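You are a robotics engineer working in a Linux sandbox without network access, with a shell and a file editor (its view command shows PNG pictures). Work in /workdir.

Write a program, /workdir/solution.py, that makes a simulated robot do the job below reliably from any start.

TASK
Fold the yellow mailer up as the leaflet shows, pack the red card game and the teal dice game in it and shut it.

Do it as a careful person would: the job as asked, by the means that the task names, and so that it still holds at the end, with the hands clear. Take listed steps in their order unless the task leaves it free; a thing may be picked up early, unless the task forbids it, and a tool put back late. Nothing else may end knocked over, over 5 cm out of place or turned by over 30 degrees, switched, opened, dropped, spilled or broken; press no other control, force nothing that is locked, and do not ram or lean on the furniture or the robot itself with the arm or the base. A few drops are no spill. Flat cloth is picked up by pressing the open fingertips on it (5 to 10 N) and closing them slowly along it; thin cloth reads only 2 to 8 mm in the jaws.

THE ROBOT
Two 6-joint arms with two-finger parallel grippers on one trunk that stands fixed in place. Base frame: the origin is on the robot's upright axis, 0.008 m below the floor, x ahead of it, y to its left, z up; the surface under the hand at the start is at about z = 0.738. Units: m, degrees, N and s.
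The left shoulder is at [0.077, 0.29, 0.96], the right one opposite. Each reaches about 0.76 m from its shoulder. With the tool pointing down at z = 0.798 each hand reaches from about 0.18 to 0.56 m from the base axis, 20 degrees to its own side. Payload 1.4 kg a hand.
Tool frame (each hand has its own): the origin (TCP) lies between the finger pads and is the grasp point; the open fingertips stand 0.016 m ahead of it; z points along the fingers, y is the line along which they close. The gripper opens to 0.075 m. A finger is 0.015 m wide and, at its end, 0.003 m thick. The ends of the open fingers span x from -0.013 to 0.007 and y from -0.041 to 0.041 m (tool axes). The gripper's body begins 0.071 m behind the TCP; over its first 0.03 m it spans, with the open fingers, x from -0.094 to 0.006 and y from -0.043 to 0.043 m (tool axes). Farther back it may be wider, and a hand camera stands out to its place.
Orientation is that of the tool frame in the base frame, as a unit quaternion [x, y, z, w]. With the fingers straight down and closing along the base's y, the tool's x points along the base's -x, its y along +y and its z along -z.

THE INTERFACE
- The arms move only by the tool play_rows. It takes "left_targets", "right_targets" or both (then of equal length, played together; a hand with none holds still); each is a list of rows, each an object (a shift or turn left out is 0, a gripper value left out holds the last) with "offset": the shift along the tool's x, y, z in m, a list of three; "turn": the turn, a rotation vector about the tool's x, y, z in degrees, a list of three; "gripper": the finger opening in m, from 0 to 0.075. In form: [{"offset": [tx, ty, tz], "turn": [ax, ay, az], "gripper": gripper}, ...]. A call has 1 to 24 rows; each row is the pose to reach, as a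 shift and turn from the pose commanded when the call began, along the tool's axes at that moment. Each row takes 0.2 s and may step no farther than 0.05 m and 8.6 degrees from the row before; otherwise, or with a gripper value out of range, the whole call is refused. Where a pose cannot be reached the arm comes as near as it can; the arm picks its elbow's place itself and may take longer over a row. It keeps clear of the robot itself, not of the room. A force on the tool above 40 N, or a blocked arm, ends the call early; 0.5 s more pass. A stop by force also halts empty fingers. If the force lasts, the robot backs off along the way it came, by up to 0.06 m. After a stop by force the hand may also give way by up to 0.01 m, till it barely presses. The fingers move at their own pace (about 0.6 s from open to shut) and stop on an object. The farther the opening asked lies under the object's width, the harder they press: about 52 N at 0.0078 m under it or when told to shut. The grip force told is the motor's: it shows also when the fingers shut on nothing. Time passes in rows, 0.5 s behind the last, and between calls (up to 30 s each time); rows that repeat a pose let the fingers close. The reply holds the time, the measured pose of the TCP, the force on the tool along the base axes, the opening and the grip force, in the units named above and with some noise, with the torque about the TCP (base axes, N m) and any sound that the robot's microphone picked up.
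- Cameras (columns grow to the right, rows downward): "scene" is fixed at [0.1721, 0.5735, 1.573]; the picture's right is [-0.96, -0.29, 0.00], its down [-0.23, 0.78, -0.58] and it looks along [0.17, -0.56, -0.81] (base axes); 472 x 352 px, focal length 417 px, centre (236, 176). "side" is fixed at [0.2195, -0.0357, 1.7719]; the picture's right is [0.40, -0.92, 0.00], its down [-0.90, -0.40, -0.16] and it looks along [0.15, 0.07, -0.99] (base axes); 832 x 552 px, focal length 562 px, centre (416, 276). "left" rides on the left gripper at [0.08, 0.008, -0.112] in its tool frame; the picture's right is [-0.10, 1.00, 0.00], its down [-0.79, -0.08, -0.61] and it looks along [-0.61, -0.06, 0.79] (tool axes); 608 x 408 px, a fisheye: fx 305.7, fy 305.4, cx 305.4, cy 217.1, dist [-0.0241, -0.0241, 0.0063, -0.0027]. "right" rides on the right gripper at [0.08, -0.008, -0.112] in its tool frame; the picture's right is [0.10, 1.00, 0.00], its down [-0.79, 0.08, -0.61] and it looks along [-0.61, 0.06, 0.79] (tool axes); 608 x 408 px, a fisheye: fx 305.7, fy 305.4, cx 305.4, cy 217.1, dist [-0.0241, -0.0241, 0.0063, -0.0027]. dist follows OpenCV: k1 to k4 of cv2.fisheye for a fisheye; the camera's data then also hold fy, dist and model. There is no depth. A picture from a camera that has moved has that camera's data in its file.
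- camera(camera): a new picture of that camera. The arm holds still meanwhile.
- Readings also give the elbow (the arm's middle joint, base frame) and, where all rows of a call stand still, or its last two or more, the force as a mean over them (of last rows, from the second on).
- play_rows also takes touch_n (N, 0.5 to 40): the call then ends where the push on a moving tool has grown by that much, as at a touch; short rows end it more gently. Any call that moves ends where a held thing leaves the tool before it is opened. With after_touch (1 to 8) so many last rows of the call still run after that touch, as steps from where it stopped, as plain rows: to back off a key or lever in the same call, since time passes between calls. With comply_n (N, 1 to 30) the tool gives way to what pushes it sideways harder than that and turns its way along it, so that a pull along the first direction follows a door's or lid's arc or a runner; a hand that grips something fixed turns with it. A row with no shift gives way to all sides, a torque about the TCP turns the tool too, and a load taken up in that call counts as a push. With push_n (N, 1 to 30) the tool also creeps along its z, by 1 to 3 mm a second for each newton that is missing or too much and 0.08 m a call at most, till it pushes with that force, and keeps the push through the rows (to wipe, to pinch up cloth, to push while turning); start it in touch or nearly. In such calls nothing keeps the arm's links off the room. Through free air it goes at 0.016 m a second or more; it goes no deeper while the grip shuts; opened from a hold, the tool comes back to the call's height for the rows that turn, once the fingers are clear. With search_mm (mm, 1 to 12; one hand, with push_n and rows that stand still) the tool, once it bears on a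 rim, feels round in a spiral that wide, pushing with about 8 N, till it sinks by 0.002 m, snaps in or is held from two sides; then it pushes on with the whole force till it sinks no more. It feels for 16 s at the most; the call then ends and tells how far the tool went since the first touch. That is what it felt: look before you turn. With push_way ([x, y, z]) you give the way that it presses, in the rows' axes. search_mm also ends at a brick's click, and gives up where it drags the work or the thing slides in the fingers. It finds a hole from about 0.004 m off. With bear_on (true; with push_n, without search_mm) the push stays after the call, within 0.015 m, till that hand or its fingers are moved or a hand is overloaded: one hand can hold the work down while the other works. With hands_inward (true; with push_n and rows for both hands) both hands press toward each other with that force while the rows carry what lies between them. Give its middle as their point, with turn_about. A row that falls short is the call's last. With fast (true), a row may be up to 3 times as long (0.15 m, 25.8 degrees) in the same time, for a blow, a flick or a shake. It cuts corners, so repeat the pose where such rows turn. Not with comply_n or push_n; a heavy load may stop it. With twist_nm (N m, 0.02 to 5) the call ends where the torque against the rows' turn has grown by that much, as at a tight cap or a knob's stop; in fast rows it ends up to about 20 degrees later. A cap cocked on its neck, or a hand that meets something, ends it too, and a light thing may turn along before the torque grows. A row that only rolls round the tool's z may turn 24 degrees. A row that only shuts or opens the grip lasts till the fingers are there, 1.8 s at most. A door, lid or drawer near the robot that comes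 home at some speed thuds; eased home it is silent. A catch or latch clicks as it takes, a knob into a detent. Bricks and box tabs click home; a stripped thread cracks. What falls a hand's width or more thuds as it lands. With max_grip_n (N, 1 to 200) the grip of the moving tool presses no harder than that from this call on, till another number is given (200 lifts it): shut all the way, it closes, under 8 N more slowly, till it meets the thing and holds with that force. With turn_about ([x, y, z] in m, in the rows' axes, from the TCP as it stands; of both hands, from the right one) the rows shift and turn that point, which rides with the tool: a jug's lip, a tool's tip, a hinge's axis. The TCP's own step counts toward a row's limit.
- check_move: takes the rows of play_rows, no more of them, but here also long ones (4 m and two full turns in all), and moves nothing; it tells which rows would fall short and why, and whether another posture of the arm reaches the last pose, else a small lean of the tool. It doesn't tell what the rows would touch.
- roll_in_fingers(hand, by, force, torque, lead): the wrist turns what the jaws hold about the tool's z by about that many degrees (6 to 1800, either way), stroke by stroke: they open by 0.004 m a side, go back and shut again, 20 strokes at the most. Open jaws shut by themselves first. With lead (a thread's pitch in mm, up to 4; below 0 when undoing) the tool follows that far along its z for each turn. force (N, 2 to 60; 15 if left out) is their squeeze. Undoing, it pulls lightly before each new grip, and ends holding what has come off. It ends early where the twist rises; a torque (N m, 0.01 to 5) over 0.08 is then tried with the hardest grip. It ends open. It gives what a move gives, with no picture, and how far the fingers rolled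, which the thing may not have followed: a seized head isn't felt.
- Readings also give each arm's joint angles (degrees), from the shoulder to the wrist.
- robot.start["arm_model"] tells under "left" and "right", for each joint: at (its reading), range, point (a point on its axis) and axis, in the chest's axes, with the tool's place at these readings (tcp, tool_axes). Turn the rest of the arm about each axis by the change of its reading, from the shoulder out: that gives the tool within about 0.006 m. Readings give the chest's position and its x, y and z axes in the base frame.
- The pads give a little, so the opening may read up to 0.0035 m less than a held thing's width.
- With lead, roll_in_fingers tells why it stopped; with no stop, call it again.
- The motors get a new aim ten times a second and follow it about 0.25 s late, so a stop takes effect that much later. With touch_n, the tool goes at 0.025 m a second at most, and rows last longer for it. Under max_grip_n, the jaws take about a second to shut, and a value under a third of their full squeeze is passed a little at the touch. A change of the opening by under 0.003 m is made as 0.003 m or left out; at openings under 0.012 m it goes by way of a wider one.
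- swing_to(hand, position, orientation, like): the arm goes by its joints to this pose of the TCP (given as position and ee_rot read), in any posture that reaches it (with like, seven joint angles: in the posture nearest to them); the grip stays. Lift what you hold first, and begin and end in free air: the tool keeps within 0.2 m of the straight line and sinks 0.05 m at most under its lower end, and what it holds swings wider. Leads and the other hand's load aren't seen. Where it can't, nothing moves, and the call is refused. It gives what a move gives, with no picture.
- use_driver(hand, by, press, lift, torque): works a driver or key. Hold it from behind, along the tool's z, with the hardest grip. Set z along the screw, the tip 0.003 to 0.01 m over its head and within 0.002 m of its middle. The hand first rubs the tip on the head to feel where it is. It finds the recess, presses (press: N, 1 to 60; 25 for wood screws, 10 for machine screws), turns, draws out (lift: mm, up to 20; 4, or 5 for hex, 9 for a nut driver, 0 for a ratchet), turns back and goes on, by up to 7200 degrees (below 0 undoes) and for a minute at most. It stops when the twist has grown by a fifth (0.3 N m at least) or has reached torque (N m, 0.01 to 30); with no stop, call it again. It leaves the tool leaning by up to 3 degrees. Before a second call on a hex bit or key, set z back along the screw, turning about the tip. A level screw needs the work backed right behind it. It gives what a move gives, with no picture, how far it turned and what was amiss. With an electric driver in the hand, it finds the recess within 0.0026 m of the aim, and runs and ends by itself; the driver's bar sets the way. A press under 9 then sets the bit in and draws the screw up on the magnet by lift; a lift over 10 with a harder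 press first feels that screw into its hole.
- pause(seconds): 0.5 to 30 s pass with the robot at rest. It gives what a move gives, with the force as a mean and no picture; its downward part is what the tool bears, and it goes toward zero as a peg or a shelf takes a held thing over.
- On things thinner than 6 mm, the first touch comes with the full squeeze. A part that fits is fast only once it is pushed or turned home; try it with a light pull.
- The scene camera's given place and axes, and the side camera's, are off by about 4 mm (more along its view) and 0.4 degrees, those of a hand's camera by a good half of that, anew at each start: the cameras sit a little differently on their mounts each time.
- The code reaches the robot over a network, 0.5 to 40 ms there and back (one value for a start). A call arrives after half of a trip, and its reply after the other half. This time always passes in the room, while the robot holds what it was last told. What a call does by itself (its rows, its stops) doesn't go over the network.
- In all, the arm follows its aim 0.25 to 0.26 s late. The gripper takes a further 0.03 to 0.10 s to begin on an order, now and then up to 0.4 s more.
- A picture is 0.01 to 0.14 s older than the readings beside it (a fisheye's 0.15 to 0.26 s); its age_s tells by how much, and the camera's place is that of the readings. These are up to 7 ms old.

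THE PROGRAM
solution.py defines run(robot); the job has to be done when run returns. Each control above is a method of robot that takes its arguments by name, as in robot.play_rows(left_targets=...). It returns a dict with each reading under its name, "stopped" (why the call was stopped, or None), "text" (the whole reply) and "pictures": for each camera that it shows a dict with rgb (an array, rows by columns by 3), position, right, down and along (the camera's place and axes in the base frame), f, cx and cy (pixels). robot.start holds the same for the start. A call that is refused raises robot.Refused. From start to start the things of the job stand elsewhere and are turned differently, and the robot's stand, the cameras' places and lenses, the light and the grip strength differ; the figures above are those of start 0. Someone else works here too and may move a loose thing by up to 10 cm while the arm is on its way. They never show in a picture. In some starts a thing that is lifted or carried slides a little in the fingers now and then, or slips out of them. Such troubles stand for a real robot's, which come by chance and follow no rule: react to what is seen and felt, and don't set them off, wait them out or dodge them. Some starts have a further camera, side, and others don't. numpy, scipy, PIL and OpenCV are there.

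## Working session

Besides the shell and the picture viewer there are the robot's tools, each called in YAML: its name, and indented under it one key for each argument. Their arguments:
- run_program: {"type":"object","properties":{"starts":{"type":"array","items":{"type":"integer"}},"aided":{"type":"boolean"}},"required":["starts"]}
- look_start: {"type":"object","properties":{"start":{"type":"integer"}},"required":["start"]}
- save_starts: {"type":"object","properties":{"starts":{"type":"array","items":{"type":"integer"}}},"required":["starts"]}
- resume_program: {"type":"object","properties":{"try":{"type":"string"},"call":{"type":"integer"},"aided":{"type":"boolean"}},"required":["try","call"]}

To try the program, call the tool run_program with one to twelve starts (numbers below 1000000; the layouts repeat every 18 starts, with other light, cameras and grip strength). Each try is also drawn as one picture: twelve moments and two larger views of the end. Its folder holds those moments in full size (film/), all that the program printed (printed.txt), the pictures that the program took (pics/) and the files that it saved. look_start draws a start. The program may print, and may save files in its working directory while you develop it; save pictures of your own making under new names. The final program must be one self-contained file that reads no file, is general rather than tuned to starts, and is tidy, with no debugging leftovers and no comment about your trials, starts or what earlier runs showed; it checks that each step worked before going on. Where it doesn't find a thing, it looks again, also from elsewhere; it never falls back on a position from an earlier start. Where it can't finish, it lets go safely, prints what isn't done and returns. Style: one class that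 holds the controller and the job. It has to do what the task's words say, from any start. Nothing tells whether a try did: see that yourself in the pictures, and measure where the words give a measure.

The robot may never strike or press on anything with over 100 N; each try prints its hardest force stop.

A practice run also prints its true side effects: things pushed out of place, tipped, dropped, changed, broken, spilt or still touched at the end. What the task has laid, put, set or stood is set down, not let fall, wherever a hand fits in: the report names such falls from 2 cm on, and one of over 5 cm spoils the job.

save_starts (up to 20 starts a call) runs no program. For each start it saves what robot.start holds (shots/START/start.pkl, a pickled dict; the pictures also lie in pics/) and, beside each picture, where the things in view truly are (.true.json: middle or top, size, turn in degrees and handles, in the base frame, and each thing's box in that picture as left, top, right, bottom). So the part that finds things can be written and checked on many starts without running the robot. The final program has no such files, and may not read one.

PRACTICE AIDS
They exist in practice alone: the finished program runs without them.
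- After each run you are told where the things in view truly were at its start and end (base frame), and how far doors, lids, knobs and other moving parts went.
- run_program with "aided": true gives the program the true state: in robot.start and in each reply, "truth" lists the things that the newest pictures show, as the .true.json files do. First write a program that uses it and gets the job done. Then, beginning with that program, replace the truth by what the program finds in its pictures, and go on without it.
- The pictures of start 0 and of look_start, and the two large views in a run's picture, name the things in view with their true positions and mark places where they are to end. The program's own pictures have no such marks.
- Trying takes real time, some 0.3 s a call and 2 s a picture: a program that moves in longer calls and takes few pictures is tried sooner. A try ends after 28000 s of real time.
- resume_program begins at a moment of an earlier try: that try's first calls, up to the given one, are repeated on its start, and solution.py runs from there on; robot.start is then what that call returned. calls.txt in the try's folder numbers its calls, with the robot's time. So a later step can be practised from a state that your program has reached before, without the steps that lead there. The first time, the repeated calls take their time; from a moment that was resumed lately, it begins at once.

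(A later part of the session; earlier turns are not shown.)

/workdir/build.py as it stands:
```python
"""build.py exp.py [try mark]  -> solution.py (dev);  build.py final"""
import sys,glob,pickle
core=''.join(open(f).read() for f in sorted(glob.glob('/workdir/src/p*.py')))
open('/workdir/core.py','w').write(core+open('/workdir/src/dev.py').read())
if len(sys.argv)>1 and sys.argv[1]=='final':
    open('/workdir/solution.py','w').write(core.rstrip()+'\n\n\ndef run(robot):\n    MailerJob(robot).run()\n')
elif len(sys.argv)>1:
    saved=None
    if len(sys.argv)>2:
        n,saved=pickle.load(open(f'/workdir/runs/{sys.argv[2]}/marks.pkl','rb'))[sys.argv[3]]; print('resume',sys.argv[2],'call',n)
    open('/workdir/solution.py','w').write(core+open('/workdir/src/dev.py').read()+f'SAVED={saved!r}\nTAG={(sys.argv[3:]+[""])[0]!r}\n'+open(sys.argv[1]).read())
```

```bash
cd /workdir && cp -r src src_101 && python build.py final && wc solution.py && sed -n 1,330p solution.py
```

```text
 1516 10275 83661 solution.py
"""Fold a roll-end mailer from its flat blank, pack two games into it and shut it.

Lengths are in mm and angles in degrees. The mailer's frame sits on the table under the middle of
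its floor: u runs toward the lid, v to the left, w up. A waypoint of a hand is written for the left
hand and mirrored for the right one, so that positive v always means the hand's own side.
"""
import contextlib
import re

import cv2
import numpy as np
from scipy.ndimage import map_coordinates
from scipy.optimize import least_squares
from scipy.spatial.transform import Rotation

X, Y, Z = np.eye(3)
LEFT, RIGHT = 1, -1
HAND = {LEFT: 'left', RIGHT: 'right'}
DOWN = np.diag([-1.0, 1.0, -1.0])
FINGERTIP = 16.0
OPEN = 75.0
JOINT_RANGE = np.array([[-148, -88, 2, -88, 2, -118], [173, 118, 175, 88, 178, 118]], float)
JOINT_LAG = np.array([0.25, 0.82, 0.47, 0.44, 0.53, 0.43])
JOINT_STIFFNESS = np.array([72, 72, 72, 10, 12, 12.0])  # N m per radian
FLEX = 0.09  # how much the links bend, unseen, for each degree that a joint gives way
TABLE_GUESS = 730.0
TRUNK_FRONT = 155.0  # what lies nearer than this is hidden under the robot's own body

# Errors of an arm: six joint offsets, shift of its base, sag of shoulder and wrist, seat of its camera.
ARM_ERROR = np.r_[np.zeros(9), 1.2, 8.5, np.zeros(6)]
ARM_SPREAD = np.r_[1.5, 1.5, 1.5, 3, 3, 3, 12, 6, 6, 1.0, 3.0, 3, 3, 3, 0.3, 0.3, 0.3]
VIEW_SLACK = np.r_[1.5, 1.5, 1.5, 0.3, 0.3, 0.3]  # what is left of them in a hand camera's pose after calibration

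GAMES = {'red': (88.0, 52.0, 22.0), 'teal': (80.0, 50.0, 24.0)}
CUBE = np.array([(x, y, z) for x in (-0.5, 0.5) for y in (-0.5, 0.5) for z in (-0.5, 0.5)])
CARD = 3.0
HALF_DEPTH, HALF_WIDTH, HEIGHT = 64.0, 93.5, 60.5
EAR_HINGE, EAR_TIP, SIDE_TIP, WING_HINGE, LID_LENGTH = 90.0, 148.5, 215.0, 82.0, 125.5
LATCHED = {'outer': 90, 'top': 82, 'inner': 98, 'front ear': 90, 'back ear': 90}
# A point and the axis of each crease of the lid, when that stands upright on the finished tray.
LID_CREASE = np.array([HALF_DEPTH, 0, HEIGHT]), -Y
WING_CREASE = np.array([HALF_DEPTH, WING_HINGE, 0]), Z
TUCK_CREASE = np.array([HALF_DEPTH, 0, HEIGHT + LID_LENGTH]), -Y


def both_sides(half):
    return half + [(u, -v) for u, v in reversed(half)]


def blank_panels():
    """Each panel of the flat blank: its parent, a point of its crease, the way it extends, its outline."""
    panels = {
        'floor': (None, (0, 0), (1, 0), both_sides([(-64, 93.5), (64, 93.5)])),
        'front': ('floor', (-64, 0), (-1, 0), both_sides([(-64, 90), (-123, 90), (-123, 10), (-114, 4)])),
        'back': ('floor', (64, 0), (1, 0), both_sides([(64, 90), (123.5, 90)])),
        'lid': ('back', (123.5, 0), (1, 0), both_sides([(123.5, 82), (249, 82)])),
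        'tuck': ('lid', (249, 0), (1, 0), both_sides([(249, 78), (281, 78), (295, 72), (301, 58)])),
    }
    ear = [(67, 90), (67, 144), (71, 148.5), (106, 148.5), (119, 123), (121, 90)]
    tab = [(62, 159), (59.5, 215), (46, 215), (45, 218), (23, 218), (22, 215)]
    wing = [(126, 82), (128, 92), (133, 101), (142, 110), (156, 120), (178, 131.5), (225, 131.5), (241.5, 82)]
    for side in HAND:
        for name, parent, crease, outline in (
                ('outer', 'floor', 93.5, [(-66, 93.5), (66, 93.5), (66, 152.5), (-66, 152.5)]),
                ('top', ('outer', side), 152.5, [(-62, 152.5), (62, 152.5), (62, 159), (-62, 159)]),
                ('inner', ('top', side), 159, tab + [(-u, v) for u, v in reversed(tab)]),
                ('front ear', 'front', 90, [(-u, v) for u, v in ear]),
                ('back ear', 'back', 90, ear),
                ('wing', 'lid', 82, wing)):
            panels[name, side] = (parent, (0, side * crease), (0, side), [(u, side * v) for u, v in outline])
    return panels


PANELS = blank_panels()
NAMES = list(PANELS)
# The mailer's state is x, y, table height, yaw and then the fold angle of each panel; FOLD indexes these.
FOLD = {name: 3 + i for i, name in enumerate(NAMES) if i}


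def blank_chart():
    """Which panel lies at each half millimetre of the flat blank (-1 for none)."""
    chart = np.full((1280, 1280), -1, np.int32)
    for i, (_, _, _, outline) in enumerate(PANELS.values()):
        cv2.fillPoly(chart, [np.round(np.array(outline)[:, ::-1] * 2 + 640).astype(np.int32)], i)
    return chart


def blank_rims(spacing=5.0):
    """Samples along the rims of all panels: panel number, place and outward direction in the flat blank."""
    samples = []
    for i, (_, _, _, outline) in enumerate(PANELS.values()):
        corners = np.c_[outline, np.full(len(outline), CARD / 2)]
        following = np.roll(corners, -1, 0)
        winding = np.sign(np.cross(corners, following)[:, 2].sum())
        for a, b in zip(corners, following):
            count = int(np.linalg.norm(b - a) / spacing)
            outward = winding * np.cross(unit(b - a), Z)
            samples += [(i, a + (b - a) * (k + 0.5) / count, outward) for k in range(count)]
    return [np.array(column) for column in zip(*samples)]


def hangs_on(name, crease):
    return name == crease or (name is not None and hangs_on(PANELS[name][0], crease))


def unit(vector):
    return vector / (np.linalg.norm(vector, axis=-1, keepdims=True) + 1e-12)


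def turn(axis, angle=1.0):
    return cv2.Rodrigues(np.radians(angle) * np.asarray(axis, float))[0]


def pose(axes=np.eye(3), origin=(0, 0, 0)):
    matrix = np.eye(4)
    matrix[:3, :3], matrix[:3, 3] = axes, origin
    return matrix


def carry(matrix, points):
    return np.asarray(points, float) @ matrix[:3, :3].T + matrix[:3, 3]


def nudged(matrix, change):
    """The pose shifted by change[:3] and turned about its own origin by change[3:], along the base axes."""
    return pose(turn(change[3:]) @ matrix[:3, :3], matrix[:3, 3] + change[:3])


def difference(a, b):
    return np.r_[a[:3, 3] - b[:3, 3], Rotation.from_matrix(a[:3, :3] @ b[:3, :3].T).as_rotvec(degrees=True)]


def polar(radius, angle):
    return radius * np.cos(np.radians(angle)), radius * np.sin(np.radians(angle))


CHART = blank_chart()
RIM_PANEL, RIM_PLACE, RIM_OUTWARD = blank_rims()
MOVED_BY = np.array([[hangs_on(name, crease) for crease in NAMES] for name in NAMES])


def mailer_frame(state):
    return pose(turn(Z, state[3]), state[:3])


def panel_poses(state):
    """The pose that takes each panel from the flat blank to the base frame, and its crease's point and axis."""
    poses, pivots, axes = [mailer_frame(state)], [state[:3]], [Z]
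    for name in NAMES[1:]:
        parent, point, way, _ = PANELS[name]
        above, pivot, axis = poses[NAMES.index(parent)], np.r_[point, CARD / 2], np.r_[way[1], -way[0], 0]
        bend = turn(axis, state[FOLD[name]])
        poses.append(above @ pose(bend, pivot - bend @ pivot))
        pivots.append(carry(above, pivot))
        axes.append(above[:3, :3] @ axis)
    return np.array(poses), np.array(pivots), np.array(axes)


def first_hit(poses, eye, rays):
    """For each ray from the eye, the nearest panel that it meets (-1 for none) and how far away."""
    start = np.einsum('pji,pj->pi', poses[:, :3, :3], eye - poses[:, :3, 3])[:, None]
    way = rays @ poses[:, :3, :3]
    reach = (CARD / 2 - start[..., 2]) / (way[..., 2] + 1e-12)
    cell = np.clip((start[..., :2] + reach[..., None] * way[..., :2]) * 2 + 640.5, 0, 1279).astype(int)
    met = (CHART[cell[..., 0], cell[..., 1]] == np.arange(len(poses))[:, None]) & (reach > 0)
    reach = np.where(met, reach, 1e6)
    return np.where(met.any(0), reach.argmin(0), -1), reach.min(0)


def arm_chain(side, joints):
    """The tool's pose at these joint angles, and the places of shoulder, elbow and both wrist joints."""
    axes = turn(Z, -side * joints[0])
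    places = [np.array([60.0, 300.0 * side, 960.0]) + axes @ [20, 0, 0]]
    for angle, link in ((joints[1], [0, 0, 264]), (joints[2] - 90, [245, 0, 60]), (joints[3], [74, 0, 0])):
        axes = axes @ turn(Y, angle)
        places.append(places[-1] + axes @ link)
    axes = axes @ turn(Z, side * (joints[4] - 90)) @ turn(X, -side * joints[5]) @ turn(Y, 90)
    return pose(axes, places[-1] + axes @ [44, 0, 166.4]), places


def arm_joints(side, tool):
    """The joint angles that put the tool at this pose, whatever their ranges."""
    axes = tool[:3, :3]
    wrist = carry(tool, [-44, 0, -166.4]) - [60, 300 * side, 960]
    heading = np.degrees(np.arctan2(wrist[1], wrist[0]))
    plane = turn(Z, heading)
    along = plane.T @ axes[:, 2]
    yaw, pitch = np.degrees([np.arcsin(np.clip(along[1], -1, 1)), np.arctan2(-along[2], along[0])])
    hand = plane @ turn(Y, pitch)
    rest = (hand @ turn(Z, yaw)).T @ axes @ turn(Y, -90)
    out, _, up = plane.T @ (wrist - hand @ [74, 0, 0]) - [20, 0, 0]
    upper, fore, span = 264.0, np.hypot(245, 60), np.hypot(out, up)
    lift = np.arccos(np.clip((upper ** 2 + span ** 2 - fore ** 2) / (2 * upper * span), -1, 1))
    bend = np.arccos(np.clip((upper ** 2 + fore ** 2 - span ** 2) / (2 * upper * fore), -1, 1))
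    shoulder = 90 - np.degrees(np.arctan2(up, out) + lift)
    elbow = 180 - np.degrees(bend - np.arctan2(60, 245))
    roll = np.degrees(np.arctan2(rest[2, 1], rest[1, 1]))
    return np.array([-side * heading, shoulder, elbow, pitch - shoulder - elbow + 90, 90 + side * yaw, -side * roll])


def joint_errors(joints, error):
    """How far each joint truly stands beyond its reading: an offset, and sag under the hand's weight."""
    upper, fore, hand = np.radians(np.cumsum(joints[1:4]) - [0, 90, 90])
    overhang = (0.074 + 0.03 * np.sin(np.radians(joints[4]))) * np.cos(hand)
    stretch = 0.264 * np.sin(upper) + 0.25 * np.cos(fore) + overhang
    return error[:6] + [0, error[9] * (stretch - 0.35), 0, error[10] * (overhang - 0.05), 0, 0]


def true_tool(side, joints, error):
    return pose(origin=error[6:9]) @ arm_chain(side, joints + joint_errors(joints, error))[0]


def joints_for(side, tool, error):
    """The readings at which the tool truly has this pose."""
    true = arm_joints(side, pose(origin=-error[6:9]) @ tool)
    return true - joint_errors(true - error[:6], error)


def joints_in_range(side, tool, error, tip):
    """Joint readings for this pose of the tool; where it is out of reach, only the point tip keeps its place."""
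    low, high = JOINT_RANGE[0] + [2, 2, 28, 4, 3, 2], JOINT_RANGE[1] - [2, 2, 2, 4, 2, 2]
    joints = joints_for(side, tool, error)
    for _ in range(6 * np.any((joints < low) | (joints > high))):
        joints = np.clip(joints, low, high)
        moves = levers(side, joints, tip) * ((joints > low) & (joints < high))[:, None]
        missing = (carry(tool, tip) - carry(true_tool(side, joints, error), tip)) / 1000
        joints += np.degrees(moves @ np.linalg.solve(moves.T @ moves + 0.03 ** 2 * np.eye(3), missing))
    return np.clip(joints, low, high)


def levers(side, joints, tip):
    """How far a point of the tool moves (m) for a radian of each joint."""
    tips = [carry(arm_chain(side, joints + step)[0], tip) for step in np.eye(7, 6) * 0.01]
    return np.degrees(np.array(tips[:6]) - tips[6]) / 10


def hand_parts(side, gap):
    """The corners of the convex parts of a hand in its tool frame: fingers, rail, motor and camera."""
    def block(xs, ys, zs):
        return np.array([(x, y, z) for x in xs for y in ys for z in zs], float)

    levels = ((16, -5, 3), (-6, -27, 6.5), (-45, -92, 20), (-58, -92, 22))
    parts = [np.vstack([block((6, back), (jaw * gap / 2, jaw * (gap / 2 + thick)), [z]) for z, back, thick in pair])
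             for jaw in (1, -1) for pair in zip(levels, levels[1:])]
    return parts + [block((-94, 6), (-43, 43), (-58, -80)), block((-72, -16), (-28, 28), (-80, -195)),
                    block((64, 98), (side * 7 - 17, side * 7 + 17), (-104, -136))]


def project(view, points):
    """The pixels (column, row) at which a camera sees these points of the base frame."""
    lens = view['lens']
    x, y, z = np.moveaxis((points - view['pose'][:3, 3]) @ view['pose'][:3, :3], -1, 0)
    if lens.get('model') == 'fisheye':
        radius = np.hypot(x, y) + 1e-9
        angle = np.minimum(np.arctan2(radius, z), 1.5)
        scale = angle * np.polyval(np.r_[np.asarray(lens['dist'])[::-1], 1], angle ** 2) / radius
    else:
        scale = 1 / np.maximum(z, 1.0)
    return np.stack([lens['cx'] + lens['f'] * scale * x, lens['cy'] + lens.get('fy', lens['f']) * scale * y], -1)


def sample(image, pixels, outside=0.0):
    return map_coordinates(image, [pixels[..., 1], pixels[..., 0]], order=1, cval=outside)


def ramp(value, low, high):
    return np.clip((value - low) / (high - low), 0, 1)


def blend(value, table):
    """Interpolate between the rows of a table that is keyed by value."""
    return np.array([np.interp(value, list(table), column) for column in zip(*table.values())])


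def at(u, v, w, tilt=0.0, pitch=0.0, yaw=0.0, gap=0.0, finger=0.0, force=(0, 0, 0)):
    """A waypoint: where a fingertip is in the mailer's frame, how the hand is held and what it pushes with (N).

    tilt leans the hand out to its own side, pitch leans it back toward the robot, and yaw swings its
    camera from the robot's side outward. finger picks the pad that is meant: +1 the outer one (the far
    one at yaw 90), -1 the other one, 0 the middle between them.
    """
    return np.array([u, v, w, tilt, pitch, yaw, gap, finger, *force], float)


def pushing(u=0.0, v=0.0, w=0.0):
    return at(0, 0, 0, force=(u, v, w))


def unloaded(point):
    return np.r_[point[:8], 0, 0, 0]


def fingertip(side, gap, finger):
    return [0, side * finger * gap / 2, FINGERTIP]


def tool_at(side, frame, point):
    u, v, w, tilt, pitch, yaw, gap, finger = point[:8]
    axes = turn(X, -side * tilt) @ turn(Y, -pitch) @ turn(Z, -side * yaw) @ DOWN
    return frame @ pose(axes, [u, side * v, w] - axes @ fingertip(side, gap, finger))


def standing(point):
    """The waypoint raised so that its height is that of the fingertips' lowest corner."""
    corners = carry(tool_at(LEFT, np.eye(4), point), np.vstack(hand_parts(LEFT, point[6])[:6]))
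    return point + at(0, 0, point[2] - corners[:, 2].min())


def waypoint_of(side, frame, tool, gap, finger=0.0, force=(0, 0, 0)):
    local = np.linalg.inv(frame) @ tool
    u, v, w = carry(local, fingertip(side, gap, finger))
    tilt, pitch, yaw = Rotation.from_matrix(local[:3, :3] @ DOWN).as_euler('XYZ', degrees=True)
    return at(u, side * v, w, -side * tilt, -pitch, -side * yaw, gap, finger, force)


def turned(point, pivot, axis, angle, share=1.0):
    """A waypoint and its force carried round an axis; the hand turns along by this share of the angle."""
    bend = turn(axis, angle)
    axes = turn(axis, share * angle) @ tool_at(LEFT, np.eye(4), point)[:3, :3]
    held = waypoint_of(LEFT, np.eye(4), pose(axes), 0)[3:6]
    return np.r_[pivot + bend @ (point[:3] - pivot), held, point[6:8], bend @ point[8:]]


def swung(point, crease, angle, share=0.0):
    """A waypoint carried round a crease of the flat blank."""
    _, place, way, _ = PANELS[crease if crease in PANELS else (crease, LEFT)]
    return turned(point, np.r_[place, CARD / 2], [way[1], -way[0], 0], angle, share)


def withdrawn(point, distance, gap=None):
```

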